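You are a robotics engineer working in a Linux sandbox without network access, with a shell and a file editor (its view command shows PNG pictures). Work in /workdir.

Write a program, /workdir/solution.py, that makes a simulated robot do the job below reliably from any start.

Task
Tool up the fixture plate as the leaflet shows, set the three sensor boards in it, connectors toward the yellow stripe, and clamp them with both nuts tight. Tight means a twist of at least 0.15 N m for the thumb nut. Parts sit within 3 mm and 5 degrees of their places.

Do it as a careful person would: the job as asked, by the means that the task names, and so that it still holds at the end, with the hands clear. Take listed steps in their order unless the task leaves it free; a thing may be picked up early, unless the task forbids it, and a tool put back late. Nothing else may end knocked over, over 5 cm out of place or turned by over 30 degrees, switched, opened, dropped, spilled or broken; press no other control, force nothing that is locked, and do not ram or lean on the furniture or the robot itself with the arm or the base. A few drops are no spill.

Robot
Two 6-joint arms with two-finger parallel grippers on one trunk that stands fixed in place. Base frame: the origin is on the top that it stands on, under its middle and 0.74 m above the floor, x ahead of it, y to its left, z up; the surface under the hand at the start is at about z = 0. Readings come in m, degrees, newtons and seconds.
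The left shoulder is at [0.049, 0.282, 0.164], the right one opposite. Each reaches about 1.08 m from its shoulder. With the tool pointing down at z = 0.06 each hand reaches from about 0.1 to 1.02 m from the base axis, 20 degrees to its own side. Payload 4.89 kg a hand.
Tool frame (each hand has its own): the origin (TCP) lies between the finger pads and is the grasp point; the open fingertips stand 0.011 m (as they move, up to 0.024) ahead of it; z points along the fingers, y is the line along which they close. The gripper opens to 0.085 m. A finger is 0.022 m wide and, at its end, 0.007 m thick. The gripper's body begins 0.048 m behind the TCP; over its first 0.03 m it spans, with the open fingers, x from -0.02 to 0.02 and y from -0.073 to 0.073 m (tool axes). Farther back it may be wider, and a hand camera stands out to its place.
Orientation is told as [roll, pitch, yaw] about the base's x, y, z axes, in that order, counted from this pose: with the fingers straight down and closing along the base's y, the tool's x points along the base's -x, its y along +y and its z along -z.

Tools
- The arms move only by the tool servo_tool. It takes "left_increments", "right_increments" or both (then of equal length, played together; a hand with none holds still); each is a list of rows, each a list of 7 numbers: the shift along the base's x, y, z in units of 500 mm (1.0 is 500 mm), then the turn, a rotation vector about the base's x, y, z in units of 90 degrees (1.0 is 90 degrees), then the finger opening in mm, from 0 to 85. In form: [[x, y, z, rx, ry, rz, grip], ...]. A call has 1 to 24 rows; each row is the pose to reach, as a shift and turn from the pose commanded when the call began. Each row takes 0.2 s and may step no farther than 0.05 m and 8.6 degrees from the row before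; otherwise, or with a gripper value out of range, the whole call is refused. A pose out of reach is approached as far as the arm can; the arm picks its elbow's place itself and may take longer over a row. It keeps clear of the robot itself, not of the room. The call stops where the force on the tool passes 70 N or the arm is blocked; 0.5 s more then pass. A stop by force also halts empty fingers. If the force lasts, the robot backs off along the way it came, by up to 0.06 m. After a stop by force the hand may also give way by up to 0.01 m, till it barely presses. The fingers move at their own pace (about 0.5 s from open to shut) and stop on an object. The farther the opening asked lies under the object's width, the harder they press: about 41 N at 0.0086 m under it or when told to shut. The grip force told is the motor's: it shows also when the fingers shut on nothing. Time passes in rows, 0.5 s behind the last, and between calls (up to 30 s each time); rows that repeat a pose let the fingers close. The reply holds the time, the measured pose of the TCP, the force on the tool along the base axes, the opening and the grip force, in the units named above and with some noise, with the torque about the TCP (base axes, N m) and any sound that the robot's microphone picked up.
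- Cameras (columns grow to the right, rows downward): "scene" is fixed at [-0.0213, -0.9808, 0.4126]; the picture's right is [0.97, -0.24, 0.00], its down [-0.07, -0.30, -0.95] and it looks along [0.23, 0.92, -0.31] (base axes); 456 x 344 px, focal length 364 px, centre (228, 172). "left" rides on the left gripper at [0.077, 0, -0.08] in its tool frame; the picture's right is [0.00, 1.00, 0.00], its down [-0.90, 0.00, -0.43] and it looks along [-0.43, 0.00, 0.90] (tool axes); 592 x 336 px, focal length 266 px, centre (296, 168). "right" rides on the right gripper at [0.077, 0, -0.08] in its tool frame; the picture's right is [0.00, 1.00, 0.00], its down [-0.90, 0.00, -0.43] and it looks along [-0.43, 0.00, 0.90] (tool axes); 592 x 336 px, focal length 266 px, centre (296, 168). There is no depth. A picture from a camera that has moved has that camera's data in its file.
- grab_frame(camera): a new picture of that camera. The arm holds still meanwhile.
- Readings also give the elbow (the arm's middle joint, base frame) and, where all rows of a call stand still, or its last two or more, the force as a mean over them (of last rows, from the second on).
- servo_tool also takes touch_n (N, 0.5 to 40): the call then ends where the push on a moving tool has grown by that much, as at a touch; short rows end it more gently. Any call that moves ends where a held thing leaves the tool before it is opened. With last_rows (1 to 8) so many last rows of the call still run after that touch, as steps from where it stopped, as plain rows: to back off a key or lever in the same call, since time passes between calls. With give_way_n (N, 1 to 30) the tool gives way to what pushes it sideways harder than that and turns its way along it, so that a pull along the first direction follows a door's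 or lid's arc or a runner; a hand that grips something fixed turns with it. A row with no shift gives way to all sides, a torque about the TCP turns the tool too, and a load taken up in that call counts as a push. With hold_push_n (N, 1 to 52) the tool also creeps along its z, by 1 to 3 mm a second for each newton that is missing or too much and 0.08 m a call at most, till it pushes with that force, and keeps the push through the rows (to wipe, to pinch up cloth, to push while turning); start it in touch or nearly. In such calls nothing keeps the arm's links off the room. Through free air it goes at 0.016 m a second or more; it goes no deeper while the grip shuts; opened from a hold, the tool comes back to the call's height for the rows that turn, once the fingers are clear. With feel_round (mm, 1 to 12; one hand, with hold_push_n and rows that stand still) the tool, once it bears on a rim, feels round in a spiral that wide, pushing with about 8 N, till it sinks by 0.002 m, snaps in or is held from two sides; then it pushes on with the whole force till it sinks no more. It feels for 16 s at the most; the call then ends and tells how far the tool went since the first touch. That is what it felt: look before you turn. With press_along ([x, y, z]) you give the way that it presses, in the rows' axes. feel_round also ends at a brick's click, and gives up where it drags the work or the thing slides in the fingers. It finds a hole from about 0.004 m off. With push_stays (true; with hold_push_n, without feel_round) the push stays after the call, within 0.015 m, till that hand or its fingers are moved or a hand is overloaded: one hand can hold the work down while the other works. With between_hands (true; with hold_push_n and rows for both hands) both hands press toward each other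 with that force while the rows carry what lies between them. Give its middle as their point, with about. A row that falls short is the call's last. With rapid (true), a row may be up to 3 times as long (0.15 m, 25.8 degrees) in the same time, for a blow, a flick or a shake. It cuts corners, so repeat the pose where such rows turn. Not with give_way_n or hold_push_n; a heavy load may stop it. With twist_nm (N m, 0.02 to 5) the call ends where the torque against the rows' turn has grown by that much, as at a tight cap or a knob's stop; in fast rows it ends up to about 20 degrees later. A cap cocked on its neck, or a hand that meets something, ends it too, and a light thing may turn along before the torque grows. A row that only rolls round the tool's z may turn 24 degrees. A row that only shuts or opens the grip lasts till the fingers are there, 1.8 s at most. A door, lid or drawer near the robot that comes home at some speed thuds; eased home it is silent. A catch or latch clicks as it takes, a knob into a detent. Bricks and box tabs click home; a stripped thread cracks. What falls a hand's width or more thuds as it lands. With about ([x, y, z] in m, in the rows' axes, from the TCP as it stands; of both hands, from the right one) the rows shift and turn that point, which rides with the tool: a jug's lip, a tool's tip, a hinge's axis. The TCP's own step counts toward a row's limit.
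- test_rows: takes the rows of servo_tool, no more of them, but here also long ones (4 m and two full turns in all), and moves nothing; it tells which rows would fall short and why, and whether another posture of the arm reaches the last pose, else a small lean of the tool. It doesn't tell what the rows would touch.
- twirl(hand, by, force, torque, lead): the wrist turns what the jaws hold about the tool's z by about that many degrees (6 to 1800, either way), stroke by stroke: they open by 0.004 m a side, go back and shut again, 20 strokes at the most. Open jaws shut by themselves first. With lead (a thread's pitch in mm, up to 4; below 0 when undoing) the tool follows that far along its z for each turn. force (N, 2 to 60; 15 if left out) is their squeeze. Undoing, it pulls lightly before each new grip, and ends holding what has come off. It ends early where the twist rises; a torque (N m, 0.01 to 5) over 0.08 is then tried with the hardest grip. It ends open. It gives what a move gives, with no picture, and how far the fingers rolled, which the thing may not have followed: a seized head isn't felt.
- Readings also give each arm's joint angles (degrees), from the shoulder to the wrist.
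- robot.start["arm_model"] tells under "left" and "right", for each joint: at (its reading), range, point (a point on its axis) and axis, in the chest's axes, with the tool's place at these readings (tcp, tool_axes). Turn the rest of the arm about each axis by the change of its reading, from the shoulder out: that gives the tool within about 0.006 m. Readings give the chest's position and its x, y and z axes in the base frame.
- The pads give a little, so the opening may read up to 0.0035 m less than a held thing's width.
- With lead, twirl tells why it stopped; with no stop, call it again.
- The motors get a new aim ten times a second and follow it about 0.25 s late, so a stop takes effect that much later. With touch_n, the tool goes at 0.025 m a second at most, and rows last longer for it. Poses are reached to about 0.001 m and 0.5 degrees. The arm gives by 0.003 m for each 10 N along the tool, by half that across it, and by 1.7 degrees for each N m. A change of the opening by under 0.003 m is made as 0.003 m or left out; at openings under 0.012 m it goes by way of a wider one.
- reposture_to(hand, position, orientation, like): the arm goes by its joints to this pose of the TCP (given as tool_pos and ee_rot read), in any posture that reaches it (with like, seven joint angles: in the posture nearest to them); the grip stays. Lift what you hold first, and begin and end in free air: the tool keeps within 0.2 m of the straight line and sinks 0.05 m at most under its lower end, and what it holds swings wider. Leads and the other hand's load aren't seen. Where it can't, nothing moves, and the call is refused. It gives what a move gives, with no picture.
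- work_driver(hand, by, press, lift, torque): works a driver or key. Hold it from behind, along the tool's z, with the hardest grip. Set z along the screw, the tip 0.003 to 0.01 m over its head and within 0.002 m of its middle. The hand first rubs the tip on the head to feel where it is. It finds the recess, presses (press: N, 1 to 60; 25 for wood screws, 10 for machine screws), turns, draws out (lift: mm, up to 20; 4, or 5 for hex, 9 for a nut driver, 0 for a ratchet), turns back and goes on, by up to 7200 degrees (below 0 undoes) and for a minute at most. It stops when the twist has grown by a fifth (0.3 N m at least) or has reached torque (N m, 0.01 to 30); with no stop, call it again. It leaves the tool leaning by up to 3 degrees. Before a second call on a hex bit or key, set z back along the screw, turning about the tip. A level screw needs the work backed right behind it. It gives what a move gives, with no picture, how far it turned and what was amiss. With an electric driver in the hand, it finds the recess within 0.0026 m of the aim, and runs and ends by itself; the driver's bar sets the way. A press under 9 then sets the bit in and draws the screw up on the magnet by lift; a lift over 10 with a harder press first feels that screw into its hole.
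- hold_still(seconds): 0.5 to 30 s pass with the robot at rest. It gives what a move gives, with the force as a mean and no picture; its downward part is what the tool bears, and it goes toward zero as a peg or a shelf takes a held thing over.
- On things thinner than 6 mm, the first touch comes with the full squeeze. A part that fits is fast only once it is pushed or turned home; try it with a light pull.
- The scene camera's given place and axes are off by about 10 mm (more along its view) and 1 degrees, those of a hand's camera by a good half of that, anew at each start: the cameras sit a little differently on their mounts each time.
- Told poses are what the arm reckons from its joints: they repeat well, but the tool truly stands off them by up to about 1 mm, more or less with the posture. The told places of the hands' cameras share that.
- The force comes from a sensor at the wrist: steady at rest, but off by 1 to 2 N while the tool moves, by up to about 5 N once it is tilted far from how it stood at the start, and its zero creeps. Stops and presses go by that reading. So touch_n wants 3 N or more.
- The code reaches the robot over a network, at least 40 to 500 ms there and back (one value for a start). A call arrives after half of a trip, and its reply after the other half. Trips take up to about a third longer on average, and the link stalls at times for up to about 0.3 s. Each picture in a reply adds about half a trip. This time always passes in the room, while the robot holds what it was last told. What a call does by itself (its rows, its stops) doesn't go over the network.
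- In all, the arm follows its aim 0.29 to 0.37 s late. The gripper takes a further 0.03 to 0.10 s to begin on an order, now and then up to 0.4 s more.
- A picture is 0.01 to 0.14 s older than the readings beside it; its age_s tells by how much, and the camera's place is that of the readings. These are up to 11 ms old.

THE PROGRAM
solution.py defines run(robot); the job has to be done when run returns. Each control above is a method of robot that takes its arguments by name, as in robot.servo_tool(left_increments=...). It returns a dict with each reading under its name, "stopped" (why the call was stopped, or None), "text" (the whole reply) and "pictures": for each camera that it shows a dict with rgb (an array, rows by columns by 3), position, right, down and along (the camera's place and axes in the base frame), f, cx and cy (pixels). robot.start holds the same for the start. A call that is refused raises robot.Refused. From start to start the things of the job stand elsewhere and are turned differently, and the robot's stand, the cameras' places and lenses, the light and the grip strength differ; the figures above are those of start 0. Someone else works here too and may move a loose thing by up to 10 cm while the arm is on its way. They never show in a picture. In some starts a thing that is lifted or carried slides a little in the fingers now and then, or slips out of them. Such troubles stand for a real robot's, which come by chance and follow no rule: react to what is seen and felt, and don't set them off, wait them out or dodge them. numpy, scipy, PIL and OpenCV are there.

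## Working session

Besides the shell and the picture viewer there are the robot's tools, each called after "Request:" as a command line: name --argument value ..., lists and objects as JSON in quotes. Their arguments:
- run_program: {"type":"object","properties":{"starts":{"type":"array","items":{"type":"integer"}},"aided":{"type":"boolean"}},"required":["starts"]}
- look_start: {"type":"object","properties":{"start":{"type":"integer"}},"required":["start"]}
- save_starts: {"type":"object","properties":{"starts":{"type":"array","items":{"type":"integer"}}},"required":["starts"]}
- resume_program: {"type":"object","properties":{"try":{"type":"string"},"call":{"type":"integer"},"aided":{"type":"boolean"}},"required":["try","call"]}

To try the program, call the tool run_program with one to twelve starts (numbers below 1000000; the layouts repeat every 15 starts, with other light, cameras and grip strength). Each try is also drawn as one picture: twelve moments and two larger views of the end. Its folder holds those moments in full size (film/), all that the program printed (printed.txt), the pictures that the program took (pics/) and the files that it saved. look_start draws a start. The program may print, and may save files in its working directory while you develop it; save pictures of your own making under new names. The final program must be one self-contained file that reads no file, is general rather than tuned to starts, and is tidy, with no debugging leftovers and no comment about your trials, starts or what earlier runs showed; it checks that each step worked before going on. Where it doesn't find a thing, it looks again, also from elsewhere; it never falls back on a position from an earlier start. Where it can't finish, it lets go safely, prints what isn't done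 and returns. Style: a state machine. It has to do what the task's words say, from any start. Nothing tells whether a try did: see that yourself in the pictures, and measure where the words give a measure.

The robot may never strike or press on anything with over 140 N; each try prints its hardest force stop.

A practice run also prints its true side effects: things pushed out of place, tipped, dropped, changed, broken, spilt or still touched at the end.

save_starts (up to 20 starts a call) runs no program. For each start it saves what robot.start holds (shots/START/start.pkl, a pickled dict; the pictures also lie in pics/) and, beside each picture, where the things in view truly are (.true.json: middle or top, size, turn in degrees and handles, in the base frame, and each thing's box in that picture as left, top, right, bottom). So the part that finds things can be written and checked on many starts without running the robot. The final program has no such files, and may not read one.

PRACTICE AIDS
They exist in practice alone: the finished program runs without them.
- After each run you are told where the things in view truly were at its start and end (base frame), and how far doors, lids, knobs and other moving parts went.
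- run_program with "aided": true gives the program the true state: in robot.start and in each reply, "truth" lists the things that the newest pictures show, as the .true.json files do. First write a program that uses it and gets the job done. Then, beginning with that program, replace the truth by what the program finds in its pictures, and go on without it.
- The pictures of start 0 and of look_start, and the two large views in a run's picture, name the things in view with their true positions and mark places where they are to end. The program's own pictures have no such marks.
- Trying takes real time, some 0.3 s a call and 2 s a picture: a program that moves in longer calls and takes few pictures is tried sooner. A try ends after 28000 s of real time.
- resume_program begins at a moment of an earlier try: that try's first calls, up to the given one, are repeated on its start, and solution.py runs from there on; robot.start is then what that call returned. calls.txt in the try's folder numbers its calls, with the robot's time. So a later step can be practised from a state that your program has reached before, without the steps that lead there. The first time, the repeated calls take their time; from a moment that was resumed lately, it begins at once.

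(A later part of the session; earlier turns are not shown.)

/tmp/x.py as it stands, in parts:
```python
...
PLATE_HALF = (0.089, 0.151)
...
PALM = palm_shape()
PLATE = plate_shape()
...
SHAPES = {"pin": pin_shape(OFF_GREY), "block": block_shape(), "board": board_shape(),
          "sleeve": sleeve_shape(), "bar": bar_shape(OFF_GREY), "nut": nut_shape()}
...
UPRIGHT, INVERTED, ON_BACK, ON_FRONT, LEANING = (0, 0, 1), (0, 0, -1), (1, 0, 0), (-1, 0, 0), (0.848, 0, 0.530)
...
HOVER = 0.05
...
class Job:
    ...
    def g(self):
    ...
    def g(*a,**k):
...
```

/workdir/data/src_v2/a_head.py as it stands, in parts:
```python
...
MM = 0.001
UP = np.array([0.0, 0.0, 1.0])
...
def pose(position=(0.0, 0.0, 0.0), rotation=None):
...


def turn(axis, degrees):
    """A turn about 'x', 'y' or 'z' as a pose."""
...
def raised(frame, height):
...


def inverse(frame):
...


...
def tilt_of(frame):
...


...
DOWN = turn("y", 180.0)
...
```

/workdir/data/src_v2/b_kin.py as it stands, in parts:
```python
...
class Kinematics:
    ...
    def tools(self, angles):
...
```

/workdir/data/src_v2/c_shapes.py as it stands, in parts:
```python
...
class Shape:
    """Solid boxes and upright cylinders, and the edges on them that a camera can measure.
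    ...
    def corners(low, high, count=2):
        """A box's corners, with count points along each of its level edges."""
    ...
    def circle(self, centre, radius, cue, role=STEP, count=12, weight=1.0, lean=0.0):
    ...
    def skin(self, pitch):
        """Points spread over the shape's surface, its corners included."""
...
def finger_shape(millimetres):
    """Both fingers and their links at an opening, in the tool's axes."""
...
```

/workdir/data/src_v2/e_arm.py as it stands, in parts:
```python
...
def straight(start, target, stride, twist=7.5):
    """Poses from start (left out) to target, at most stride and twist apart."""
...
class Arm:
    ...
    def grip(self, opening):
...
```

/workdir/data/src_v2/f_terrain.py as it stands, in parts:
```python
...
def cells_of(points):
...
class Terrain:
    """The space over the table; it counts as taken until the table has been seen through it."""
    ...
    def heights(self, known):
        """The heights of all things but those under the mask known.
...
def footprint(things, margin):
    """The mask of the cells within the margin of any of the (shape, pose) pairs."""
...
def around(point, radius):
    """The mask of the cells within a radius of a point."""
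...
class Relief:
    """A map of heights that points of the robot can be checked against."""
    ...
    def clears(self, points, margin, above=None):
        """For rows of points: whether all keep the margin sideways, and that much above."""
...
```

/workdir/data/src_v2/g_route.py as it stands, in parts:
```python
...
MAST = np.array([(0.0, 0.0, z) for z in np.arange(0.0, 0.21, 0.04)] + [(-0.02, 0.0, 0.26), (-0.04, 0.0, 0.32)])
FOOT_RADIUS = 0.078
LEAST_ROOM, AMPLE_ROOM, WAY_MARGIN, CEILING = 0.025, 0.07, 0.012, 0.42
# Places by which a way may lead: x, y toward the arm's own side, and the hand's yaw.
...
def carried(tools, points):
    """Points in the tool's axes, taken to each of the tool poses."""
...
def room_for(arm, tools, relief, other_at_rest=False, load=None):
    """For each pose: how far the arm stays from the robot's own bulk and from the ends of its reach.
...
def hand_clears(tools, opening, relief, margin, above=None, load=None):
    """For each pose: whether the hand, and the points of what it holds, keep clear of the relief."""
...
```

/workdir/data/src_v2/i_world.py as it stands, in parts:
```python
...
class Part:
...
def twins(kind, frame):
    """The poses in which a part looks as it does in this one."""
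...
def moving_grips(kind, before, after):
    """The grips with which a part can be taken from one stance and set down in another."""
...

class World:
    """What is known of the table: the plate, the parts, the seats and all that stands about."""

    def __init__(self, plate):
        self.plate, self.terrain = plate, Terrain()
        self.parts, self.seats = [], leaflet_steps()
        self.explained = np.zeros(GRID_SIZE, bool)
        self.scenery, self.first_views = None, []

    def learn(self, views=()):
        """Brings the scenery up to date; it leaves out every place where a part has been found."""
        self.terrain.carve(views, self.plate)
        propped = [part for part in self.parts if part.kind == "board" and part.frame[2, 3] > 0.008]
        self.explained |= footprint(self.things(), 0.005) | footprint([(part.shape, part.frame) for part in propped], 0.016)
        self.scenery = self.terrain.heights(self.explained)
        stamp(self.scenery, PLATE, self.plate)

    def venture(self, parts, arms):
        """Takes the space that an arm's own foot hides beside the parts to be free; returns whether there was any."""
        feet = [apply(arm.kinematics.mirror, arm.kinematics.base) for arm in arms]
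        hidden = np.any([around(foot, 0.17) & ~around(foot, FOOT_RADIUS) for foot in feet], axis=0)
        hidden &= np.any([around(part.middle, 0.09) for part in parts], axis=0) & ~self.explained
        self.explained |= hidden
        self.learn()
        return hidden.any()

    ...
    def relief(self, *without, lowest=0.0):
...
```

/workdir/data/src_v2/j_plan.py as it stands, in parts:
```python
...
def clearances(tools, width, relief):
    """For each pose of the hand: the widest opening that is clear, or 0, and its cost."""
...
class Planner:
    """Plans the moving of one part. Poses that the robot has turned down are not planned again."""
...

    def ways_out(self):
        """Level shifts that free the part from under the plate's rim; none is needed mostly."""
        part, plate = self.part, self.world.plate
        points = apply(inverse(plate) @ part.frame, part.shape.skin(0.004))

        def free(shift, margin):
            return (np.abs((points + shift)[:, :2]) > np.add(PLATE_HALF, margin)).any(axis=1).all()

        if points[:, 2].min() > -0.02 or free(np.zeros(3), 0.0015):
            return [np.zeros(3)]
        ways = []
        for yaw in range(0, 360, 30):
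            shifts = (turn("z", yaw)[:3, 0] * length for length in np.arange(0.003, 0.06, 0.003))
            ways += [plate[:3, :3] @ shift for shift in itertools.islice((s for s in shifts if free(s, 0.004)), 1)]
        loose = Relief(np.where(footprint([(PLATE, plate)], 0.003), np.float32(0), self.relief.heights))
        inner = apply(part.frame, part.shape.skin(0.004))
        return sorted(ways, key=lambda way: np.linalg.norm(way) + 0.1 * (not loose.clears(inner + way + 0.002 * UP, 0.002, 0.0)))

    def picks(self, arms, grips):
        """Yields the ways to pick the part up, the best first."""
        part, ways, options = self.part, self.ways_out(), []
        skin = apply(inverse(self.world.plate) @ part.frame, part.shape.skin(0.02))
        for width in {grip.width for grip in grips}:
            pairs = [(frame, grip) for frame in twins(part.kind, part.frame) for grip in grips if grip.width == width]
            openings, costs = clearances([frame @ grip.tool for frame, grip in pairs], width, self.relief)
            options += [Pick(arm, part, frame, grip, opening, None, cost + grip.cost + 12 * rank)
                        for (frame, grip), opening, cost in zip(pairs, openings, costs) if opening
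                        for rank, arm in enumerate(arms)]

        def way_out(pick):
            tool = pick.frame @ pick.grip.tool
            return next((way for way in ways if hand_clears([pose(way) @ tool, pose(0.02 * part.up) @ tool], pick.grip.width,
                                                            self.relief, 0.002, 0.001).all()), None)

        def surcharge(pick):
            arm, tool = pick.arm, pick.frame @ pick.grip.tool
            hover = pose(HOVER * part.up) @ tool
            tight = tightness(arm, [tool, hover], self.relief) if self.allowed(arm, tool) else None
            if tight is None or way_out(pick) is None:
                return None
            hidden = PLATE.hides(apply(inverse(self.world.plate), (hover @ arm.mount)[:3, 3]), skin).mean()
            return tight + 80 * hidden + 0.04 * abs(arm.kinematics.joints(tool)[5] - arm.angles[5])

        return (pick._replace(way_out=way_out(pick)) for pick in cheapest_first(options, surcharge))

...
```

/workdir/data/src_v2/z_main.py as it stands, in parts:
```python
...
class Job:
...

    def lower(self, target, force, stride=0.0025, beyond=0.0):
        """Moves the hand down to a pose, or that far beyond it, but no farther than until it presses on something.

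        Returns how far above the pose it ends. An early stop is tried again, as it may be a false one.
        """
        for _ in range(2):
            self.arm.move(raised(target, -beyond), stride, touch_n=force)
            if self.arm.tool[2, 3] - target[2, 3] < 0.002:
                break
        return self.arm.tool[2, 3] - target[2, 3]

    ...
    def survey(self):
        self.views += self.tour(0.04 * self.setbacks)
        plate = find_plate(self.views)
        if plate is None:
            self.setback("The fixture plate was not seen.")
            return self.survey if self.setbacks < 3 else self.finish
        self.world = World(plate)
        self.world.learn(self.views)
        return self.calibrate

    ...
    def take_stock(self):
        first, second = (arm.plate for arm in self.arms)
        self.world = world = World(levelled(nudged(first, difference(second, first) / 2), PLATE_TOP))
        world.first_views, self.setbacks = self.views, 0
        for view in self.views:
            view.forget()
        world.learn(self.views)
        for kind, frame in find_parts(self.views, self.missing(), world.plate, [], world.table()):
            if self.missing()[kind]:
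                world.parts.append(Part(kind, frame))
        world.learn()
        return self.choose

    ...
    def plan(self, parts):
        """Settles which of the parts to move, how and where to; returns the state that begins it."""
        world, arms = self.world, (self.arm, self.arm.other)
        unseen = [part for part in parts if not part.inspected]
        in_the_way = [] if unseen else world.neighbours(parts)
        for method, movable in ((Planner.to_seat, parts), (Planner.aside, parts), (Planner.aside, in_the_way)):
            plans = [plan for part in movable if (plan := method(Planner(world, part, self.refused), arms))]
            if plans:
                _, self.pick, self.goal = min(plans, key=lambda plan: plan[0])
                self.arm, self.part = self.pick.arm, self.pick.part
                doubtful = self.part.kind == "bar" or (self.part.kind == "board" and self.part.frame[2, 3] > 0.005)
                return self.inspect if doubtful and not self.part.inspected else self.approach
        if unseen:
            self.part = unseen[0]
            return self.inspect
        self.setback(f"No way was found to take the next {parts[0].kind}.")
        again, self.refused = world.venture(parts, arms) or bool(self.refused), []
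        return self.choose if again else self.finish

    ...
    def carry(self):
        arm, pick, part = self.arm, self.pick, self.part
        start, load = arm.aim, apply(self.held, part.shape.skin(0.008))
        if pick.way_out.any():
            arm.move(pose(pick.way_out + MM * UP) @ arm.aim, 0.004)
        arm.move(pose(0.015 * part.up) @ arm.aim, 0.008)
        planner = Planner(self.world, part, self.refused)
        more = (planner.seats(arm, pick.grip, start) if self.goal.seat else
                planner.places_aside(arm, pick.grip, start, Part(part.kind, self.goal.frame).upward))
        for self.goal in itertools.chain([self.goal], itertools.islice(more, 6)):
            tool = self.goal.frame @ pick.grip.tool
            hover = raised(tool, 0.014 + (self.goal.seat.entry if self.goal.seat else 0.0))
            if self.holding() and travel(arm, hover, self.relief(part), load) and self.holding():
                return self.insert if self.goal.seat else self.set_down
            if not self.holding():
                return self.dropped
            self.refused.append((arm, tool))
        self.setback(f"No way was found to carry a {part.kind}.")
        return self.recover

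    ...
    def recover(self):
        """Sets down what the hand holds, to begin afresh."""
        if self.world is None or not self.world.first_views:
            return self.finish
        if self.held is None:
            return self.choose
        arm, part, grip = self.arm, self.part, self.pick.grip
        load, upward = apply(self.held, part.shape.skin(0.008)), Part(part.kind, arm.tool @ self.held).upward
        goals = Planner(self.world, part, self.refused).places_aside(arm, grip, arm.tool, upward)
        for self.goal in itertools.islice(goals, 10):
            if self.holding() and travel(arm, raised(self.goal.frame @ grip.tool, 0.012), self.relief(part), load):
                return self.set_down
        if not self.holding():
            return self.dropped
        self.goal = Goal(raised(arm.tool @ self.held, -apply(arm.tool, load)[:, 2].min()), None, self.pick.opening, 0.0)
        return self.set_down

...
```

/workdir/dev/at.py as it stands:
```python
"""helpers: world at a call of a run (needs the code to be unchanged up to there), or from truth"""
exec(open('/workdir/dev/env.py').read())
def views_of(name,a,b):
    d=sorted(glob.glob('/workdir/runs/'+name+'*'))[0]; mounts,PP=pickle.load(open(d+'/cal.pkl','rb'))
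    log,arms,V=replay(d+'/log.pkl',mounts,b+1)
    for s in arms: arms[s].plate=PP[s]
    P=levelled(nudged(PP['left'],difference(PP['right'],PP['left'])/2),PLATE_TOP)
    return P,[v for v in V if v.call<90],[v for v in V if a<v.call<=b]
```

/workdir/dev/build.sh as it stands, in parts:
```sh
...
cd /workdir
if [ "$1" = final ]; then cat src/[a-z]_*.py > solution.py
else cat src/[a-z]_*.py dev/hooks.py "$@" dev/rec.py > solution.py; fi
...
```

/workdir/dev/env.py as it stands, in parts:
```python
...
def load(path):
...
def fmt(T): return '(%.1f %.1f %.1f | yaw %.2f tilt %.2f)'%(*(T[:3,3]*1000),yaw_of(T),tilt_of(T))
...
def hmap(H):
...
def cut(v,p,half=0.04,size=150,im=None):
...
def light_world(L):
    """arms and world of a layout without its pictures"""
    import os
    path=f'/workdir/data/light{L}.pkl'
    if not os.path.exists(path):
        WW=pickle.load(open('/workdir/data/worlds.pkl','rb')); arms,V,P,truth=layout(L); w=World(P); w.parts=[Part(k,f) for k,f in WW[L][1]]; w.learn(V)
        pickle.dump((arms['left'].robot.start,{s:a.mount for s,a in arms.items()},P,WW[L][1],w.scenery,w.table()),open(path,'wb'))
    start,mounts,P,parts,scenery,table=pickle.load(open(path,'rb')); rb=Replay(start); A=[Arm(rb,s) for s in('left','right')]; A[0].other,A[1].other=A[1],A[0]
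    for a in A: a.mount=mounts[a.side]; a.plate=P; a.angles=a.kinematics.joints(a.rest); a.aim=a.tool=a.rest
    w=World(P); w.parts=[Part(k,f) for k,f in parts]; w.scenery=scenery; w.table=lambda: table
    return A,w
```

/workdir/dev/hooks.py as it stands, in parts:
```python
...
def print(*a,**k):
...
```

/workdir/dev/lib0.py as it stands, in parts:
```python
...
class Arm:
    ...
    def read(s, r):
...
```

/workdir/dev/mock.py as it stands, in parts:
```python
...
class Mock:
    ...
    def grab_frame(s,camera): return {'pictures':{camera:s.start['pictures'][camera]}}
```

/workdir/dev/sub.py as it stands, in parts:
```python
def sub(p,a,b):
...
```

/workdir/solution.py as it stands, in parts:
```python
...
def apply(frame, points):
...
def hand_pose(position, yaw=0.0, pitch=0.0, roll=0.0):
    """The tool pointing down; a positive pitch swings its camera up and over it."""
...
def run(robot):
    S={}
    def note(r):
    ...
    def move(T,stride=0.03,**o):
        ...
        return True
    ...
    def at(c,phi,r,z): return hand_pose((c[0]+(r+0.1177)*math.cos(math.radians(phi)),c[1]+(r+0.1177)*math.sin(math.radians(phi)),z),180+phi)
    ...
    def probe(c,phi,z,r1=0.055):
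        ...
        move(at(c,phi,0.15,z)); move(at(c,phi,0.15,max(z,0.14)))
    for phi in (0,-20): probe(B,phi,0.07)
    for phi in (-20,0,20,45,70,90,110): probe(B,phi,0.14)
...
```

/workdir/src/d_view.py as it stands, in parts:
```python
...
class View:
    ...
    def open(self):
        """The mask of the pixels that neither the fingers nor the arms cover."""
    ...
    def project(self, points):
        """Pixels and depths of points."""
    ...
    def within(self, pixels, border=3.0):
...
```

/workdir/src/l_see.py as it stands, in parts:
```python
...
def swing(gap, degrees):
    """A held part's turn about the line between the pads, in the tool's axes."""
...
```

```bash
cd /workdir; python3 - <<'E'
s=open('solution.py').read()
a=s.index("    for phi in (0,-20): probe")
s=s[:a]+'''    for phi,z in ((0,0.14),(20,0.14),(45,0.14),(60,0.14),(70,0.14),(70,0.18),(45,0.18),(20,0.18),(0,0.18),(0,0.12),(0,0.10),(0,0.085),(-10,0.085)): probe(B,phi,z,0.06)
    robot.grab_frame(camera='left')
    move(at(B,0,0.15,0.16)); move(at(B,30,0.2,0.16))
    for phi,z in ((0,0.14),(-30,0.14),(-30,0.22),(0,0.22),(0,0.30)): probe((0,0),phi,z,0.03)
    robot.grab_frame(camera='left')
'''
open('solution.py','w').write(s)
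E
```

```text
(no output)
```

Request:
resume_program --try "026_start34" --call 341

```text
start 34: the program ran to its end; ended at 976 s after 101 calls; force stops 0; side effects: fx bar is still touched; picture: runs/030_start34/film.png
truly, at the start (base frame, m): support pin middle [0.259, -0.39, 0.012], turned -173.0 degrees; stop block middle [0.389, 0.212, 0.011], turned 162.0 degrees; stop block middle [0.103, -0.131, 0.011], turned 117.0 degrees; sensor board middle [0.243, 0.263, 0.02], turned -104.0 degrees; support pin middle [0.381, -0.485, 0.012], turned -127.0 degrees; stop block middle [0.195, 0.219, 0.011], turned 117.0 degrees; stop block middle [0.167, 0.077, 0.011], turned -140.0 degrees; sensor board middle [0.183, 0.135, 0.009], turned -108.0 degrees; support pin middle [0.31, -0.544, 0.012], turned -159.0 degrees; stop block middle [0.416, 0.332, 0.011], turned -9.0 degrees; stop block middle [0.16, 0.301, 0.011], turned 63.0 degrees; sensor board middle [0.487, 0.082, 0.006], turned -17.0 degrees; hold-down bar middle [0.252, -0.331, 0.008], turned 2.0 degrees; spacer sleeve middle [0.376, -0.412, 0.01], turned -31.0 degrees; spacer sleeve middle [0.318, -0.421, 0.01], turned 91.0 degrees; thumb nut middle [0.432, -0.283, 0.01], turned -176.0 degrees
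truly, at the end (base frame, m): stop block middle [0.352, -0.222, 0.053], turned 90.0 degrees; stop block middle [0.258, -0.222, 0.053], turned -90.0 degrees; sensor board middle [0.306, -0.058, 0.062], turned -90.0 degrees; stop block middle [0.352, -0.058, 0.053], turned 90.0 degrees; stop block middle [0.352, -0.14, 0.053], turned 90.0 degrees; sensor board middle [0.305, -0.14, 0.062], turned -90.0 degrees; stop block middle [0.258, -0.14, 0.053], turned -90.0 degrees; stop block middle [0.258, -0.058, 0.053], turned -90.0 degrees; sensor board middle [0.305, -0.222, 0.062], turned -90.0 degrees; hold-down bar middle [0.3, 0.0, 0.277], turned 0.0 degrees; spacer sleeve middle [0.305, -0.003, 0.052], turned -16.0 degrees; spacer sleeve middle [0.305, -0.277, 0.052], turned 91.0 degrees; thumb nut middle [0.432, -0.283, 0.01], turned -176.0 degrees; thumb nut middle [0.444, -0.418, 0.01], turned 133.0 degrees; board rest middle [0.265, 0.162, 0.009], turned -103.0 degrees; leaflet middle [0.634, -0.14, 0.133], turned -90.0 degrees
(0.06, -0.42) phi 0 z 0.14 r 75.5 touch [1.5, 0.6, -2.5] [-0.08, -0.06, 0.02] 0.022 stopped in row 18 (left hand): the force on the tool changed by as muc
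(0.06, -0.42) phi 20 z 0.14 r 73.6 touch [2.0, 0.8, -1.9] [-0.04, 0.07, 0.02] 0.022 stopped in row 19 (left hand): the force on the tool changed by as muc
(0.06, -0.42) phi 45 z 0.14 r 71.2 touch [2.5, 2.0, -1.7] [-0.04, 0.05, 0.06] 0.022 stopped in row 18 (left hand): the force on the tool changed by as muc
(0.06, -0.42) phi 60 z 0.14 r 71.2 touch [0.5, 1.9, -2.3] [-0.01, -0.02, -0.03] 0.022 stopped in row 19 (left hand): the force on the tool changed by as muc
(0.06, -0.42) phi 70 z 0.14 r 70.6 touch [0.3, 1.0, -3.2] [0.07, -0.03, 0.02] 0.022 stopped in row 18 (left hand): the force on the tool changed by as muc
(0.06, -0.42) phi 70 z 0.18 r 73.9 touch [0.6, 1.6, -2.7] [-0.02, 0.07, -0.02] 0.022 stopped in row 18 (left hand): the force on the tool changed by as muc
(0.06, -0.42) phi 45 z 0.18 r 75.3 touch [1.1, 2.6, -1.3] [-0.2, 0.06, -0.01] 0.022 stopped in row 18 (left hand): the force on the tool changed by as muc
(0.06, -0.42) phi 20 z 0.18 r 78.9 touch [1.4, 0.9, -2.1] [0.02, 0.01, 0.0] 0.022 stopped in row 17 (left hand): the force on the tool changed by as muc
(0.06, -0.42) phi 0 z 0.18 r 85.0 touch [1.5, 1.1, -2.5] [-0.05, 0.01, -0.05] 0.022 stopped in row 16 (left hand): the force on the tool changed by as muc
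(0.06, -0.42) phi 0 z 0.12 r 67.0 touch [0.5, 1.1, -3.5] [-0.12, -0.07, -0.01] 0.022 stopped in row 19 (left hand): the force on the tool changed by as muc
(0.06, -0.42) phi 0 z 0.1 r 60.2 free [-0.4, 0.3, -2.1] [-0.03, 0.02, 0.01] 0.022 
(0.06, -0.42) phi 0 z 0.085 r 99.9 touch [0.8, 0.4, -2.3] [-0.06, -0.08, 0.02] 0.022 stopped in row 13 (left hand): the force on the tool changed by as muc
(0.06, -0.42) phi -10 z 0.085 r 70.9 touch [-0.4, 0.4, -2.0] [-0.02, 0.02, 0.0] 0.022 stopped in row 20 (left hand): the force on the tool changed by as muc
(0, 0) phi 0 z 0.14 r 29.9 free [-0.2, 0.5, -2.3] [-0.05, 0.05, 0.0] 0.022 
(0, 0) phi -30 z 0.14 r 29.7 free [-0.5, 0.4, -2.2] [0.0, -0.01, 0.0] 0.022 
(0, 0) phi -30 z 0.22 r 29.9 free [0.3, 0.5, -1.7] [0.0, 0.11, 0.01] 0.022 
(0, 0) phi 0 z 0.22 r 29.4 free [-0.5, 0.8, -1.8] [-0.09, 0.01, 0.01] 0.022 
(0, 0) phi 0 z 0.3 r 30.6 free [-0.1, 0.4, -2.2] [-0.04, 0.07, -0.01] 0.022
```

```bash
cd /workdir; cat > /tmp/a.py <<'E'
exec(open('/workdir/dev/at.py').read())
from PIL import Image
P,F,V=views_of('026_start34',90,345)
p=np.array([0.11,-0.39,0.04]); c=[v for v in F+V if v.within(v.project(p)[0],25) and v.project(p)[1]>0.05]
c.sort(key=lambda v:v.project(p)[1]); ims=[]
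box=Shape.corners(np.array([0.06,-0.42,0.03]),np.array([0.16,-0.342,0.07]))
for v in c[:12]:
    im=(255*(v.rgb/255.)**0.7).astype(np.uint8).copy()
    for q in v.project(box)[0]: cv2.circle(im,q.round().astype(int).tolist(),1,(255,0,0),-1)
    ims.append(cut(v,p,0.16,300,im))
while len(ims)%4: ims.append(ims[0]*0)
Image.fromarray(np.vstack([np.hstack(ims[k:k+4]) for k in range(0,len(ims),4)])).save('/tmp/a.png'); print(len(c))
E
python3 /tmp/a.py
```

```text
10
```

View /tmp/a.png

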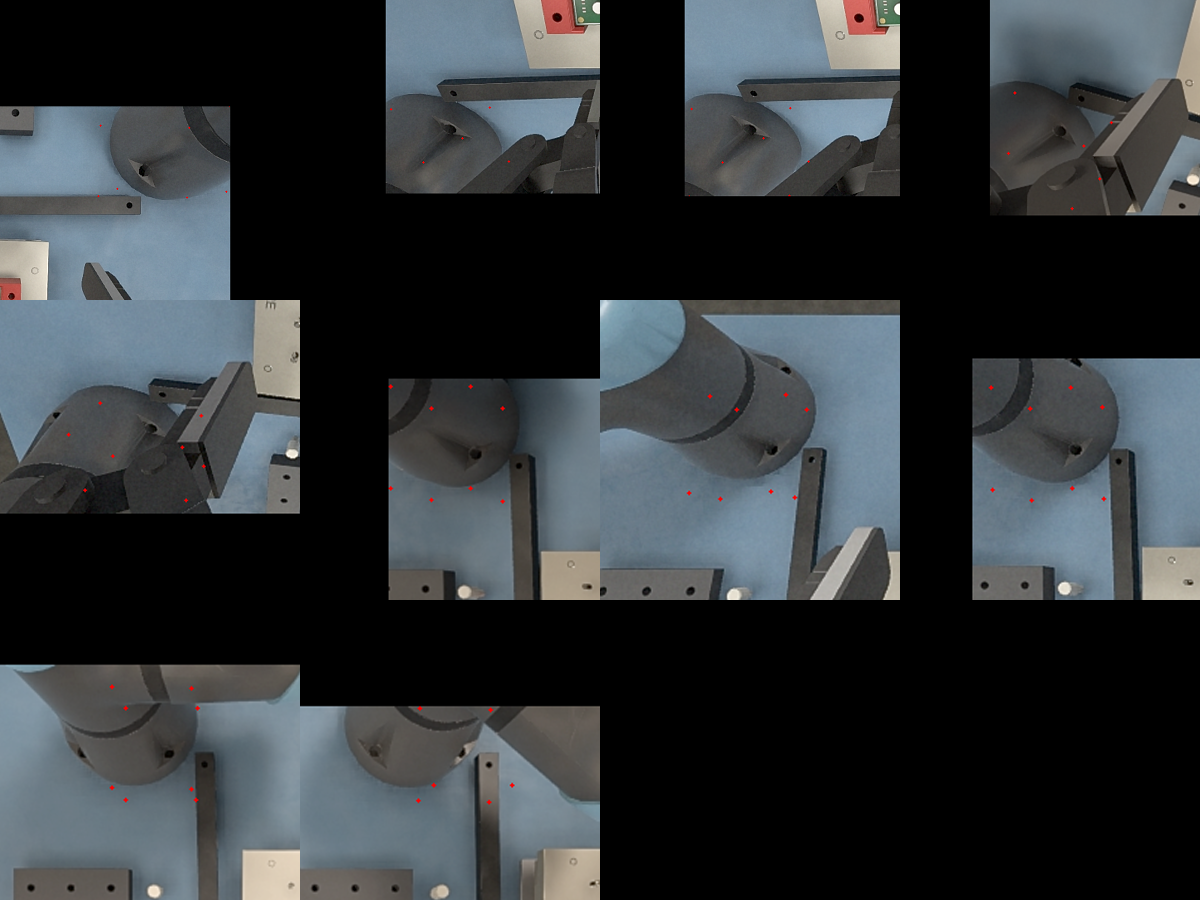

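```bash
cd /workdir; python3 - <<'E'
s=open('solution.py').read()
a=s.index("    for phi,z in ((0,0.14),(20,0.14)")
s=s[:a]+'''    def end(x,y,z,phi): return hand_pose((x+0.1177*math.cos(math.radians(phi)),y+0.1177*math.sin(math.radians(phi)),z),180+phi)
    def tell(tag,ok):
        e=apply(S['T'],(-0.1177,0,0.0288)); print(tag,'end',(e*1000).round(1),'touch' if not ok else 'free',S['r']['left_ft_force'],S['r']['left_ft_torque'],S['r']['left_finger_gap'])
    for y in (-0.335,-0.36,-0.39,-0.415,-0.44,-0.47):
        move(end(0.19,y,0.14,0)); move(end(0.19,y,0.07,0)); tell(('x',y),move(end(0.11 if y<-0.34 else 0.05,y,0.07,0),0.005,touch_n=5.0)); move(end(0.19,y,0.07,0))
    move(end(0.19,-0.40,0.14,0)); move(end(0.19,-0.30,0.14,45)); move(end(0.13,-0.22,0.14,90))
    tell('down',move(end(0.13,-0.22,0.04,90),0.005,touch_n=5.0))
    for x,z in ((0.13,0.07),(0.15,0.07),(0.10,0.07),(0.07,0.07),(0.13,0.05)):
        move(end(x,-0.22,z,90)); tell(('y',x,z),move(end(x,-0.40,z,90),0.006,touch_n=5.0)); move(end(x,-0.22,z,90))
    robot.grab_frame(camera='left')
'''
open('solution.py','w').write(s)
E
```

```text
(no output)
```

Request:
resume_program --try "026_start34" --call 341

```text
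start 34: the program ran to its end; ended at 887 s after 49 calls; force stops 0; side effects: fx bar is still touched; picture: runs/031_start34/film.png
truly, at the start (base frame, m): support pin middle [0.259, -0.39, 0.012], turned -173.0 degrees; stop block middle [0.389, 0.212, 0.011], turned 162.0 degrees; stop block middle [0.103, -0.131, 0.011], turned 117.0 degrees; sensor board middle [0.243, 0.263, 0.02], turned -104.0 degrees; support pin middle [0.381, -0.485, 0.012], turned -127.0 degrees; stop block middle [0.195, 0.219, 0.011], turned 117.0 degrees; stop block middle [0.167, 0.077, 0.011], turned -140.0 degrees; sensor board middle [0.183, 0.135, 0.009], turned -108.0 degrees; support pin middle [0.31, -0.544, 0.012], turned -159.0 degrees; stop block middle [0.416, 0.332, 0.011], turned -9.0 degrees; stop block middle [0.16, 0.301, 0.011], turned 63.0 degrees; sensor board middle [0.487, 0.082, 0.006], turned -17.0 degrees; hold-down bar middle [0.252, -0.331, 0.008], turned 2.0 degrees; spacer sleeve middle [0.376, -0.412, 0.01], turned -31.0 degrees; spacer sleeve middle [0.318, -0.421, 0.01], turned 91.0 degrees; thumb nut middle [0.432, -0.283, 0.01], turned -176.0 degrees
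truly, at the end (base frame, m): stop block middle [0.352, -0.222, 0.053], turned 90.0 degrees; stop block middle [0.258, -0.222, 0.053], turned -90.0 degrees; sensor board middle [0.306, -0.058, 0.062], turned -90.0 degrees; stop block middle [0.352, -0.058, 0.053], turned 90.0 degrees; stop block middle [0.352, -0.14, 0.053], turned 90.0 degrees; sensor board middle [0.305, -0.14, 0.062], turned -90.0 degrees; stop block middle [0.258, -0.14, 0.053], turned -90.0 degrees; stop block middle [0.258, -0.058, 0.053], turned -90.0 degrees; sensor board middle [0.305, -0.222, 0.062], turned -90.0 degrees; hold-down bar middle [0.128, -0.069, 0.024], turned 89.0 degrees; spacer sleeve middle [0.305, -0.003, 0.052], turned -16.0 degrees; spacer sleeve middle [0.305, -0.277, 0.052], turned 91.0 degrees; thumb nut middle [0.432, -0.283, 0.01], turned -176.0 degrees; thumb nut middle [0.444, -0.418, 0.01], turned 133.0 degrees; board rest middle [0.265, 0.162, 0.009], turned -103.0 degrees; pin holder middle [0.255, -0.485, 0.008], turned -90.0 degrees
('x', -0.335) end [ 127.8 -335.3   41.1] touch [1.6, 1.7, -2.5] [-0.11, 0.07, -0.06] 0.022
('x', -0.36) end [ 137.5 -361.1   41.7] touch [2.5, 1.6, -1.6] [-0.15, 0.02, -0.03] 0.022
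('x', -0.39) end [ 149.9 -389.6   42. ] touch [0.5, 0.3, -2.6] [-0.05, 0.05, 0.03] 0.022
('x', -0.415) end [ 159.7 -415.5   41. ] touch [1.8, 0.2, -2.4] [-0.09, -0.01, 0.08] 0.022
('x', -0.44) end [ 159.2 -441.1   41.2] touch [0.0, -1.5, -1.8] [-0.11, 0.04, 0.25] 0.022
('x', -0.47) end [ 151.5 -464.7   53.5] touch [1.0, -1.8, -2.1] [-0.11, 0.01, 0.26] 0.022
down end [ 130.7 -220.2   11.7] free [-0.3, 0.5, -2.4] [-0.12, -0.04, 0.01] 0.022
('y', 0.13, 0.07) end [ 133.1 -341.3   40.7] touch [2.7, 1.7, -1.8] [-0.16, -0.07, 0.31] 0.022
('y', 0.15, 0.07) end [ 153.9 -393.6   40.9] touch [2.6, -0.7, -3.3] [0.04, -0.02, 0.3] 0.022
('y', 0.1, 0.07) end [ 100.  -330.6   41.4] touch [-0.4, 2.3, -3.2] [-0.03, -0.12, 0.04] 0.022
('y', 0.07, 0.07) end [  75.2 -330.9   40.7] touch [4.3, -1.9, -3.8] [0.01, -0.21, 0.6] 0.022
('y', 0.13, 0.05) end [ 134.7 -344.    21.3] touch [2.6, -0.4, -2.1] [-0.14, -0.11, 0.39] 0.022
```

```bash
cd /workdir; cat dev/p.py; cat > /tmp/a.py <<'E'
exec(open('/workdir/dev/env.py').read())
WW=pickle.load(open('/workdir/data/worlds.pkl','rb'))
for L in range(15):
    for k,f in WW[L][1]:
        p=apply(f,SHAPES[k].skin(0.004)); r=np.hypot(p[:,0]-.06,np.abs(p[:,1])-.42).min(); m=np.hypot(p[:,0],p[:,1]).min()
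        if r<0.14 or m<0.07: print(L,k,fmt(f),'foot %.0f mast %.0f'%(r*1000,m*1000))
E
python3 /tmp/a.py
```

```text
"""Plans whole jobs offline, routes included: p.py seed layouts...; seed>0 moves parts at random first"""
exec(open('/workdir/dev/env.py').read())
def desc(pick,goal):
    t=pick.frame@pick.grip.tool
    return '%s w%d o%d lean%d c%d+%d%s'%(pick.arm.side[0].upper(),pick.grip.width*1000,pick.opening*1000,tilt_of(t@DOWN),pick.cost,goal.cost,' out%d'%(np.linalg.norm(pick.way_out)*1000) if pick.way_out.any() else '')
seed=int(sys.argv[1]); rng=np.random.default_rng(seed); T=[]
def way(arm,a,b,o,rel,load=None):
    t=time.time(); r=next(routes(arm,a,b,o,rel,load),None); T.append(time.time()-t); return r
for L in map(int,sys.argv[2:]):
    A,w=light_world(L); t=time.time(); out=[]; n=0
    if seed:
        for q in w.parts:
            for _ in range(20):
                f=pose(np.append(rng.uniform(-0.07,0.07,2),0))@levelled(q.frame,0); pts=apply(f,q.shape.skin(0.004))
                if w.relief(q).clears(pts,0.012,0.0).all() and w.table()[cells_of(pts)].all() and pts[:,0].min()>0.0: q.frame=f; break
    while w.open_seats() and n<30:
        n+=1; kind=w.open_seats()[0].kind
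        plans=[p for p in (Planner(w,q,[]).to_seat(A) for q in w.loose(kind)) if p]
        if not plans: plans=[p for p in (Planner(w,q,[]).aside(A) for q in w.loose(kind)) if p]
        if not plans:
            out.append('FAIL %s %s'%(kind,[fmt(q.frame) for q in w.loose(kind)])); q=w.loose(kind)[0]; s=w.open_seats()[0]; q.frame=w.plate@s.place; q.seat=s; s.part=q; continue
        c,pick,goal=min(plans,key=lambda p:p[0]); q=pick.part; arm=pick.arm; tool=pick.frame@pick.grip.tool; rel=w.relief(lowest=0.025); bad=''
        if distance(arm.other.aim,arm.other.rest)>0.01 and not way(arm.other,arm.other.aim,arm.other.rest,0.05,rel): bad+=' NO-REST'
        arm.other.aim=arm.other.rest; hover=pose(HOVER*q.up)@tool
        if not way(arm,arm.aim,hover,pick.opening,rel): bad+=' NO-APPROACH'
        if not way(arm,hover,arm.rest,pick.opening,rel): bad+=' NO-LEAVE'
        end=goal.frame@pick.grip.tool
        if not way(arm,pose(pick.way_out+0.015*q.up)@tool,raised(end,0.012+(goal.seat.entry if goal.seat else 0)),pick.grip.width,w.relief(q,lowest=0.025),apply(inverse(pick.grip.tool),q.shape.skin(0.008))): bad+=' NO-CARRY'
        arm.aim=raised(end,HOVER)
        if bad or c>70 or goal.seat is None: out.append('%s(%.2f,%.2f) %s%s%s'%(kind,*q.frame[:2,3],desc(pick,goal),'' if goal.seat else ' ASIDE',bad))
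        q.frame=goal.frame; q.seat=goal.seat; A.sort(key=lambda a:a is not pick.arm)
        if goal.seat: goal.seat.part=q
    print(L,'%.0fs'%(time.time()-t),' | '.join(out))
print('route time mean %.2f max %.2f'%(np.mean(T),np.max(T)))
0 pin (60.5 -295.3 -0.0 | yaw -0.00 tilt 0.00) foot 118 mast 295
0 block (114.8 294.8 0.1 | yaw 6.72 tilt 0.01) foot 104 mast 284
1 sleeve (198.5 -371.2 -0.0 | yaw -0.00 tilt 0.00) foot 138 mast 412
2 board (103.6 278.5 0.5 | yaw 47.92 tilt 1.61) foot 108 mast 251
2 sleeve (153.7 -377.4 0.0 | yaw 0.00 tilt 0.00) foot 94 mast 399
3 block (199.1 415.8 0.0 | yaw -21.20 tilt 0.01) foot 119 mast 430
4 block (159.4 302.1 -0.1 | yaw 153.11 tilt 0.00) foot 132 mast 311
4 bar (252.7 -331.5 -0.1 | yaw 91.59 tilt 0.02) foot 85 mast 340
5 sleeve (167.7 -341.0 -0.0 | yaw -0.00 tilt 0.00) foot 125 mast 371
6 sleeve (164.3 -458.8 0.1 | yaw -0.00 tilt 0.00) foot 102 mast 478
6 bar (51.5 -208.1 0.2 | yaw 169.61 tilt 0.00) foot 66 mast 89
7 pin (160.4 -329.4 -0.0 | yaw 0.00 tilt 0.00) foot 128 mast 359
10 board (189.7 376.5 1.0 | yaw -98.08 tilt 0.39) foot 110 mast 376
10 nut (63.8 -276.2 -0.0 | yaw 0.00 tilt 0.00) foot 131 mast 271
11 block (201.1 362.9 0.1 | yaw -106.41 tilt 0.00) foot 122 mast 397
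11 bar (296.9 -366.9 -0.0 | yaw 87.06 tilt 0.02) foot 99 mast 378
12 bar (92.5 -288.1 -0.1 | yaw 72.98 tilt 0.00) foot 125 mast 238
14 sleeve (80.5 -541.1 0.0 | yaw -0.00 tilt 0.00) foot 114 mast 538
14 nut (177.0 -392.4 -0.0 | yaw 0.00 tilt 0.00) foot 108 mast 418
```

```bash
cd /workdir; cat > /tmp/e.py <<'E'
exec(open('/workdir/dev/sub.py').read())
sub('g_','FOOT_RADIUS = 0.078\n','')
sub('i_','''class World:
    """What is known of the table: the plate, the parts, the seats and all that stands about."""

    def __init__(self, plate):
        self.plate, self.terrain = plate, Terrain()
''','''class World:
    """What is known of the table: the plate, the parts, the seats and all that stands about."""

    # Each arm's foot takes up more room than it shows: a brim, under which low parts can lie.
    BRIM_RADIUS, BRIM_TOP = 0.100, 0.070

    def __init__(self, plate, arms):
        self.plate, self.terrain = plate, Terrain()
        self.feet = [apply(arm.kinematics.mirror, arm.kinematics.base) for arm in arms]
        self.brims = np.any([around(foot, self.BRIM_RADIUS) for foot in self.feet], axis=0)
''')
sub('i_','''        self.scenery = self.terrain.heights(self.explained)
''','''        self.scenery = np.maximum(self.terrain.heights(self.explained), np.float32(self.BRIM_TOP) * self.brims)
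''')
sub('i_','''    def venture(self, parts, arms):
        """Takes the space that an arm's own foot hides beside the parts to be free; returns whether there was any."""
        feet = [apply(arm.kinematics.mirror, arm.kinematics.base) for arm in arms]
        hidden = np.any([around(foot, 0.17) & ~around(foot, FOOT_RADIUS) for foot in feet], axis=0)
''','''    def cover(self, points):
        """For rows of points: how far they reach in under the plate's rim or a foot's brim; below 0 where they do not."""
        depths = [(PLATE_HALF - np.abs(apply(inverse(self.plate), points)[..., :2])).min(axis=-1)]
        depths += [self.BRIM_RADIUS - np.linalg.norm((points - foot)[..., :2], axis=-1) for foot in self.feet]
        return np.max(depths, axis=(0, -1))

    def venture(self, parts):
        """Takes the space that an arm's own foot hides beside the parts to be free; returns whether there was any."""
        hidden = np.any([around(foot, 0.17) & ~around(foot, 0.078) for foot in self.feet], axis=0)
''')
s=open('/workdir/src/j_plan.py').read(); a=s.index('    def ways_out(self):'); b=s.index('    def picks(')
sub('j_',s[a:b],'''    def ways_out(self):
        """Level shifts that free the part from under what overhangs it, the best first; none is needed mostly."""
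        world, points, ways = self.world, apply(self.part.frame, self.part.shape.skin(0.004)), []
        if points[:, 2].min() > 0.022 or world.cover(points) < -0.0015:
            return [np.zeros(3)]
        loose = Relief(np.where(footprint([(PLATE, world.plate)], 0.003) | world.brims, np.float32(0), self.relief.heights))
        for yaw in range(0, 360, 15):
            shifts = np.arange(0.003, 0.12, 0.003)[:, None] * turn("z", yaw)[:3, 0]
            covers = world.cover(points + shifts[:, None])
            last = np.argmax(covers < -0.004)
            if covers[last] < -0.004 and covers[:last + 1].max() < world.cover(points) + MM:
                clear = loose.clears(points + shifts[:last + 1, None] + 0.002 * UP, 0.002, 0.0).all()
                ways.append((last + 100 * (not clear), shifts[last]))
        return [way for _, way in sorted(ways, key=lambda pair: pair[0])]

''')
sub('j_','''            return next((way for way in ways if hand_clears([pose(way) @ tool, pose(0.02 * part.up) @ tool], pick.grip.width,
                                                            self.relief, 0.002, 0.001).all()), None)
''','''            paths = ((way, [pose(0.02 * part.up) @ tool] + straight(tool, pose(way) @ tool, 0.006)) for way in ways)
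            return next((way for way, path in paths if hand_clears(path, pick.grip.width, self.relief, 0.002, 0.001).all()), None)
''')
sub('z_','self.world = World(plate)','self.world = World(plate, self.arms)')
sub('z_','PLATE_TOP))\n        world.first_views','PLATE_TOP), self.arms)\n        world.first_views')
sub('z_','world.venture(parts, arms)','world.venture(parts)')
sub('z_','''        start, load = arm.aim, apply(self.held, part.shape.skin(0.008))
''','''        start, load = arm.aim, self.load()
''')
sub('z_','''hover = raised(tool, 0.014 + (self.goal.seat.entry if self.goal.seat else 0.0))''','''hover = raised(tool, 0.012 + 0.1 * part.shape.radius + (self.goal.seat.entry if self.goal.seat else 0.0))''')
sub('z_','''        load, upward = apply(self.held, part.shape.skin(0.008)), Part(part.kind, arm.tool @ self.held).upward
''','''        load, upward = self.load(), Part(part.kind, arm.tool @ self.held).upward
''')
sub('z_','''    def lower(self, target''','''    def load(self):
        """The points that the held part may take up, in the tool's axes; it can swing a little in the fingers."""
        return np.vstack([apply(swing(self.arm.gap, degrees) @ self.held, self.part.shape.skin(0.008)) for degrees in (-5, 5)])

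    def lower(self, target''')
E
python3 /tmp/e.py; sed -i 's/World(P)/World(P,FEET_ARMS)/g' dev/env.py dev/loc.py; grep -n "World(" dev/*.py | cut -c1-120; cat >> dev/env.py <<'E'
class _K:
    def __init__(s,sign): s.kinematics=s; s.mirror=np.diag([1.,sign,1,1]); s.base=np.array([0.06,-0.42,0.164])
FEET_ARMS=[_K(-1),_K(1)]
E
sed -i 's/w.scenery=scenery; w.table/w.scenery=np.maximum(scenery,np.float32(0.07)*w.brims); w.table/' dev/env.py
python3 dev/p.py 0 2 4 6 11 14 0
```

```text
dev/env.py:89:        WW=pickle.load(open('/workdir/data/worlds.pkl','rb')); arms,V,P,truth=layout(L); w=World(P,FEET_AR
dev/env.py:93:    w=World(P,FEET_ARMS); w.parts=[Part(k,f) for k,f in parts]; w.scenery=scenery; w.table=lambda: table
dev/loc.py:7:    w=World(s['plate']); w.parts=[Part(k,f) for k,f,_ in s['parts']]; w.scenery=s['scenery'].astype(np.floa
2 12s board(0.10,0.28) R w11 o20 lean15 c33+4 ASIDE | FAIL sleeve ['(153.7 -377.4 0.0 | yaw 0.00 tilt 0.00)']
4 12s 
6 13s board(0.43,-0.11) R w11 o20 lean15 c36+4 out9 ASIDE | sleeve(0.16,-0.46) R w18 o26 lean45 c94+7 ASIDE
11 14s nut(0.14,-0.58) R w25 o35 lean29 c30+9 ASIDE
14 16s sleeve(0.08,-0.54) R w18 o27 lean45 c56+9 ASIDE | bar(0.34,-0.33) R w22 o30 lean14 c98+6 ASIDE | nut(0.18,-0.39) L w25 o35 lean29 c43+8 ASIDE
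0 20s pin(0.06,-0.30) L w14 o24 lean30 c53+4 ASIDE | board(0.18,0.08) R w11 o20 lean0 c21+3 out6 ASIDE | board(0.48,0.05) R w11 o20 lean13 c28+2 ASIDE | board(0.29,0.45) R w11 o20 lean15 c36+3 ASIDE | nut(0.41,-0.06) L w25 o35 lean0 c28+4 ASIDE
route time mean 0.11 max 0.18
```

```bash
cd /workdir; grep -h ASIDE runs/026_start36/trace.txt | cut -c1-150; cat > /tmp/a.py <<'E'
exec(open('/workdir/dev/env.py').read())
from PIL import Image
A,w=light_world(2); q=[p for p in w.parts if p.kind=='sleeve' and p.frame[0,3]<0.16][0]
w.scenery[around((0.06,-0.42),0.17)&around(q.middle,0.09)]=0; w.scenery=np.maximum(w.scenery,np.float32(0.07)*w.brims)
P=Planner(w,q,[]); G=moving_grips('sleeve',UPRIGHT,UPRIGHT); print(len(G),[np.round(x*1000) for x in P.ways_out()[:3]])
pairs=[(f,g) for f in twins('sleeve',q.frame) for g in G]; tools=np.array([f@g.tool for f,g in pairs])
o,c=clearances(tools,0.018,P.relief); print('clear',(o>0).sum())
fing=finger_shape(24).skin(0.004); pts=carried(tools,np.vstack([fing,PALM.skin(0.012)]))
r=np.hypot(pts[...,0]-.06,pts[...,1]+.42); rmin=r.min(axis=1); rhigh=np.where((pts[...,2]>0.026)&(pts[...,2]<0.075),r,1).min(axis=1)
out=[]
for k in np.argsort(-rmin)[:400]:
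    rooms=[room_for(a,[tools[k],raised(tools[k],HOVER)],P.relief,True).min() for a in A]
    if max(rooms)>0.02: out.append((k,rooms))
for k,rooms in out[:25]: print(k,'rmin %.1f rhigh %.1f'%(rmin[k]*1000,rhigh[k]*1000),'lean %.0f'%tilt_of(tools[k]@DOWN),'z',tools[k][:3,2].round(2),'x',tools[k][:3,0].round(2),'o',o[k],np.round(rooms,3))
H=w.relief().heights; r0,c0=cells_of(np.array([0.0,-0.6])); Image.fromarray(cv2.resize(hmap(H[r0:r0+200,c0:c0+200]),None,fx=3,fy=3,interpolation=0)).save('/tmp/a.png')
E
python3 /tmp/a.py
```

```text
257 choose  board (432.0 -113.0 1.7|y-127.6 t1.6) right w11 o20 lean15 c34+4 -> ASIDE (460.0 120.0 0.0|y-105.0 t0.0)
320 choose 1.1s sleeve (164.1 -458.5 0.0|y0.0 t0.0) right w18 o27 lean45 c76+7 -> ASIDE (160.0 -100.0 -0.5|y90.0 t0.0)
328 choose 1.1s sleeve (164.1 -458.5 0.0|y0.0 t0.0) right w18 o27 lean45 c81+7 -> ASIDE (160.0 -100.0 -0.5|y90.0 t0.0)
66 [array([12.,  0.,  0.]), array([12.,  3.,  0.]), array([10.,  6.,  0.])]
clear 0
871 rmin 98.6 rhigh 102.2 lean 15 z [-0.25 -0.07 -0.97] x [ 0.93  0.25 -0.26] o 0.0 [ 0.039 -0.   ]
112 rmin 98.6 rhigh 102.2 lean 15 z [-0.25 -0.07 -0.97] x [ 0.93  0.25 -0.26] o 0.0 [ 0.039 -0.   ]
178 rmin 98.5 rhigh 103.2 lean 15 z [-0.22 -0.13 -0.97] x [ 0.84  0.48 -0.26] o 0.0 [ 0.039 -0.   ]
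937 rmin 98.5 rhigh 103.2 lean 15 z [-0.22 -0.13 -0.97] x [ 0.84  0.48 -0.26] o 0.0 [ 0.039 -0.   ]
931 rmin 98.4 rhigh 106.0 lean 30 z [-0.43 -0.25 -0.87] x [ 0.75  0.43 -0.5 ] o 0.0 [0.057 0.018]
172 rmin 98.4 rhigh 106.0 lean 30 z [-0.43 -0.25 -0.87] x [ 0.75  0.43 -0.5 ] o 0.0 [0.057 0.018]
865 rmin 97.4 rhigh 105.0 lean 30 z [-0.48 -0.13 -0.87] x [ 0.84  0.22 -0.5 ] o 0.0 [0.054 0.016]
106 rmin 97.4 rhigh 105.0 lean 30 z [-0.48 -0.13 -0.87] x [ 0.84  0.22 -0.5 ] o 0.0 [0.054 0.016]
1003 rmin 96.7 rhigh 97.6 lean 15 z [-0.18 -0.18 -0.97] x [ 0.68  0.68 -0.26] o 0.0 [ 0.038 -0.   ]
244 rmin 96.7 rhigh 97.6 lean 15 z [-0.18 -0.18 -0.97] x [ 0.68  0.68 -0.26] o 0.0 [ 0.038 -0.   ]
167 rmin 96.3 rhigh 104.3 lean 45 z [-0.61 -0.35 -0.71] x [ 0.61  0.35 -0.71] o 0.0 [0.06  0.045]
926 rmin 96.3 rhigh 104.3 lean 45 z [-0.61 -0.35 -0.71] x [ 0.61  0.35 -0.71] o 0.0 [0.06  0.045]
160 rmin 96.3 rhigh 104.3 lean 45 z [-0.61 -0.35 -0.71] x [-0.61 -0.35  0.71] o 0.0 [0.054 0.038]
985 rmin 96.3 rhigh 104.3 lean 45 z [-0.61 -0.35 -0.71] x [-0.61 -0.35  0.71] o 0.0 [0.054 0.038]
805 rmin 95.6 rhigh 95.8 lean 15 z [-0.26 -0.   -0.97] x [ 0.97 -0.   -0.26] o 0.0 [ 0.037 -0.   ]
46 rmin 95.6 rhigh 95.8 lean 15 z [-0.26 -0.   -0.97] x [ 0.97 -0.   -0.26] o 0.0 [ 0.037 -0.   ]
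101 rmin 95.3 rhigh 103.4 lean 45 z [-0.68 -0.18 -0.71] x [ 0.68  0.18 -0.71] o 0.0 [0.058 0.043]
860 rmin 95.3 rhigh 103.4 lean 45 z [-0.68 -0.18 -0.71] x [ 0.68  0.18 -0.71] o 0.0 [0.058 0.043]
94 rmin 95.3 rhigh 103.4 lean 45 z [-0.68 -0.18 -0.71] x [-0.68 -0.18  0.71] o 0.0 [0.054 0.031]
919 rmin 95.3 rhigh 103.4 lean 45 z [-0.68 -0.18 -0.71] x [-0.68 -0.18  0.71] o 0.0 [0.054 0.031]
997 rmin 93.8 rhigh 101.3 lean 30 z [-0.35 -0.35 -0.87] x [ 0.61  0.61 -0.5 ] o 0.0 [0.046 0.016]
238 rmin 93.8 rhigh 101.3 lean 30 z [-0.35 -0.35 -0.87] x [ 0.61  0.61 -0.5 ] o 0.0 [0.046 0.016]
869 rmin 93.3 rhigh 96.9 lean 15 z [-0.25 -0.07 -0.97] x [ 0.93  0.25 -0.26] o 0.0 [ 0.034 -0.   ]
110 rmin 93.3 rhigh 96.9 lean 15 z [-0.25 -0.07 -0.97] x [ 0.93  0.25 -0.26] o 0.0 [ 0.034 -0.   ]
935 rmin 93.2 rhigh 97.8 lean 15 z [-0.22 -0.13 -0.97] x [ 0.84  0.48 -0.26] o 0.0 [ 0.034 -0.   ]
```

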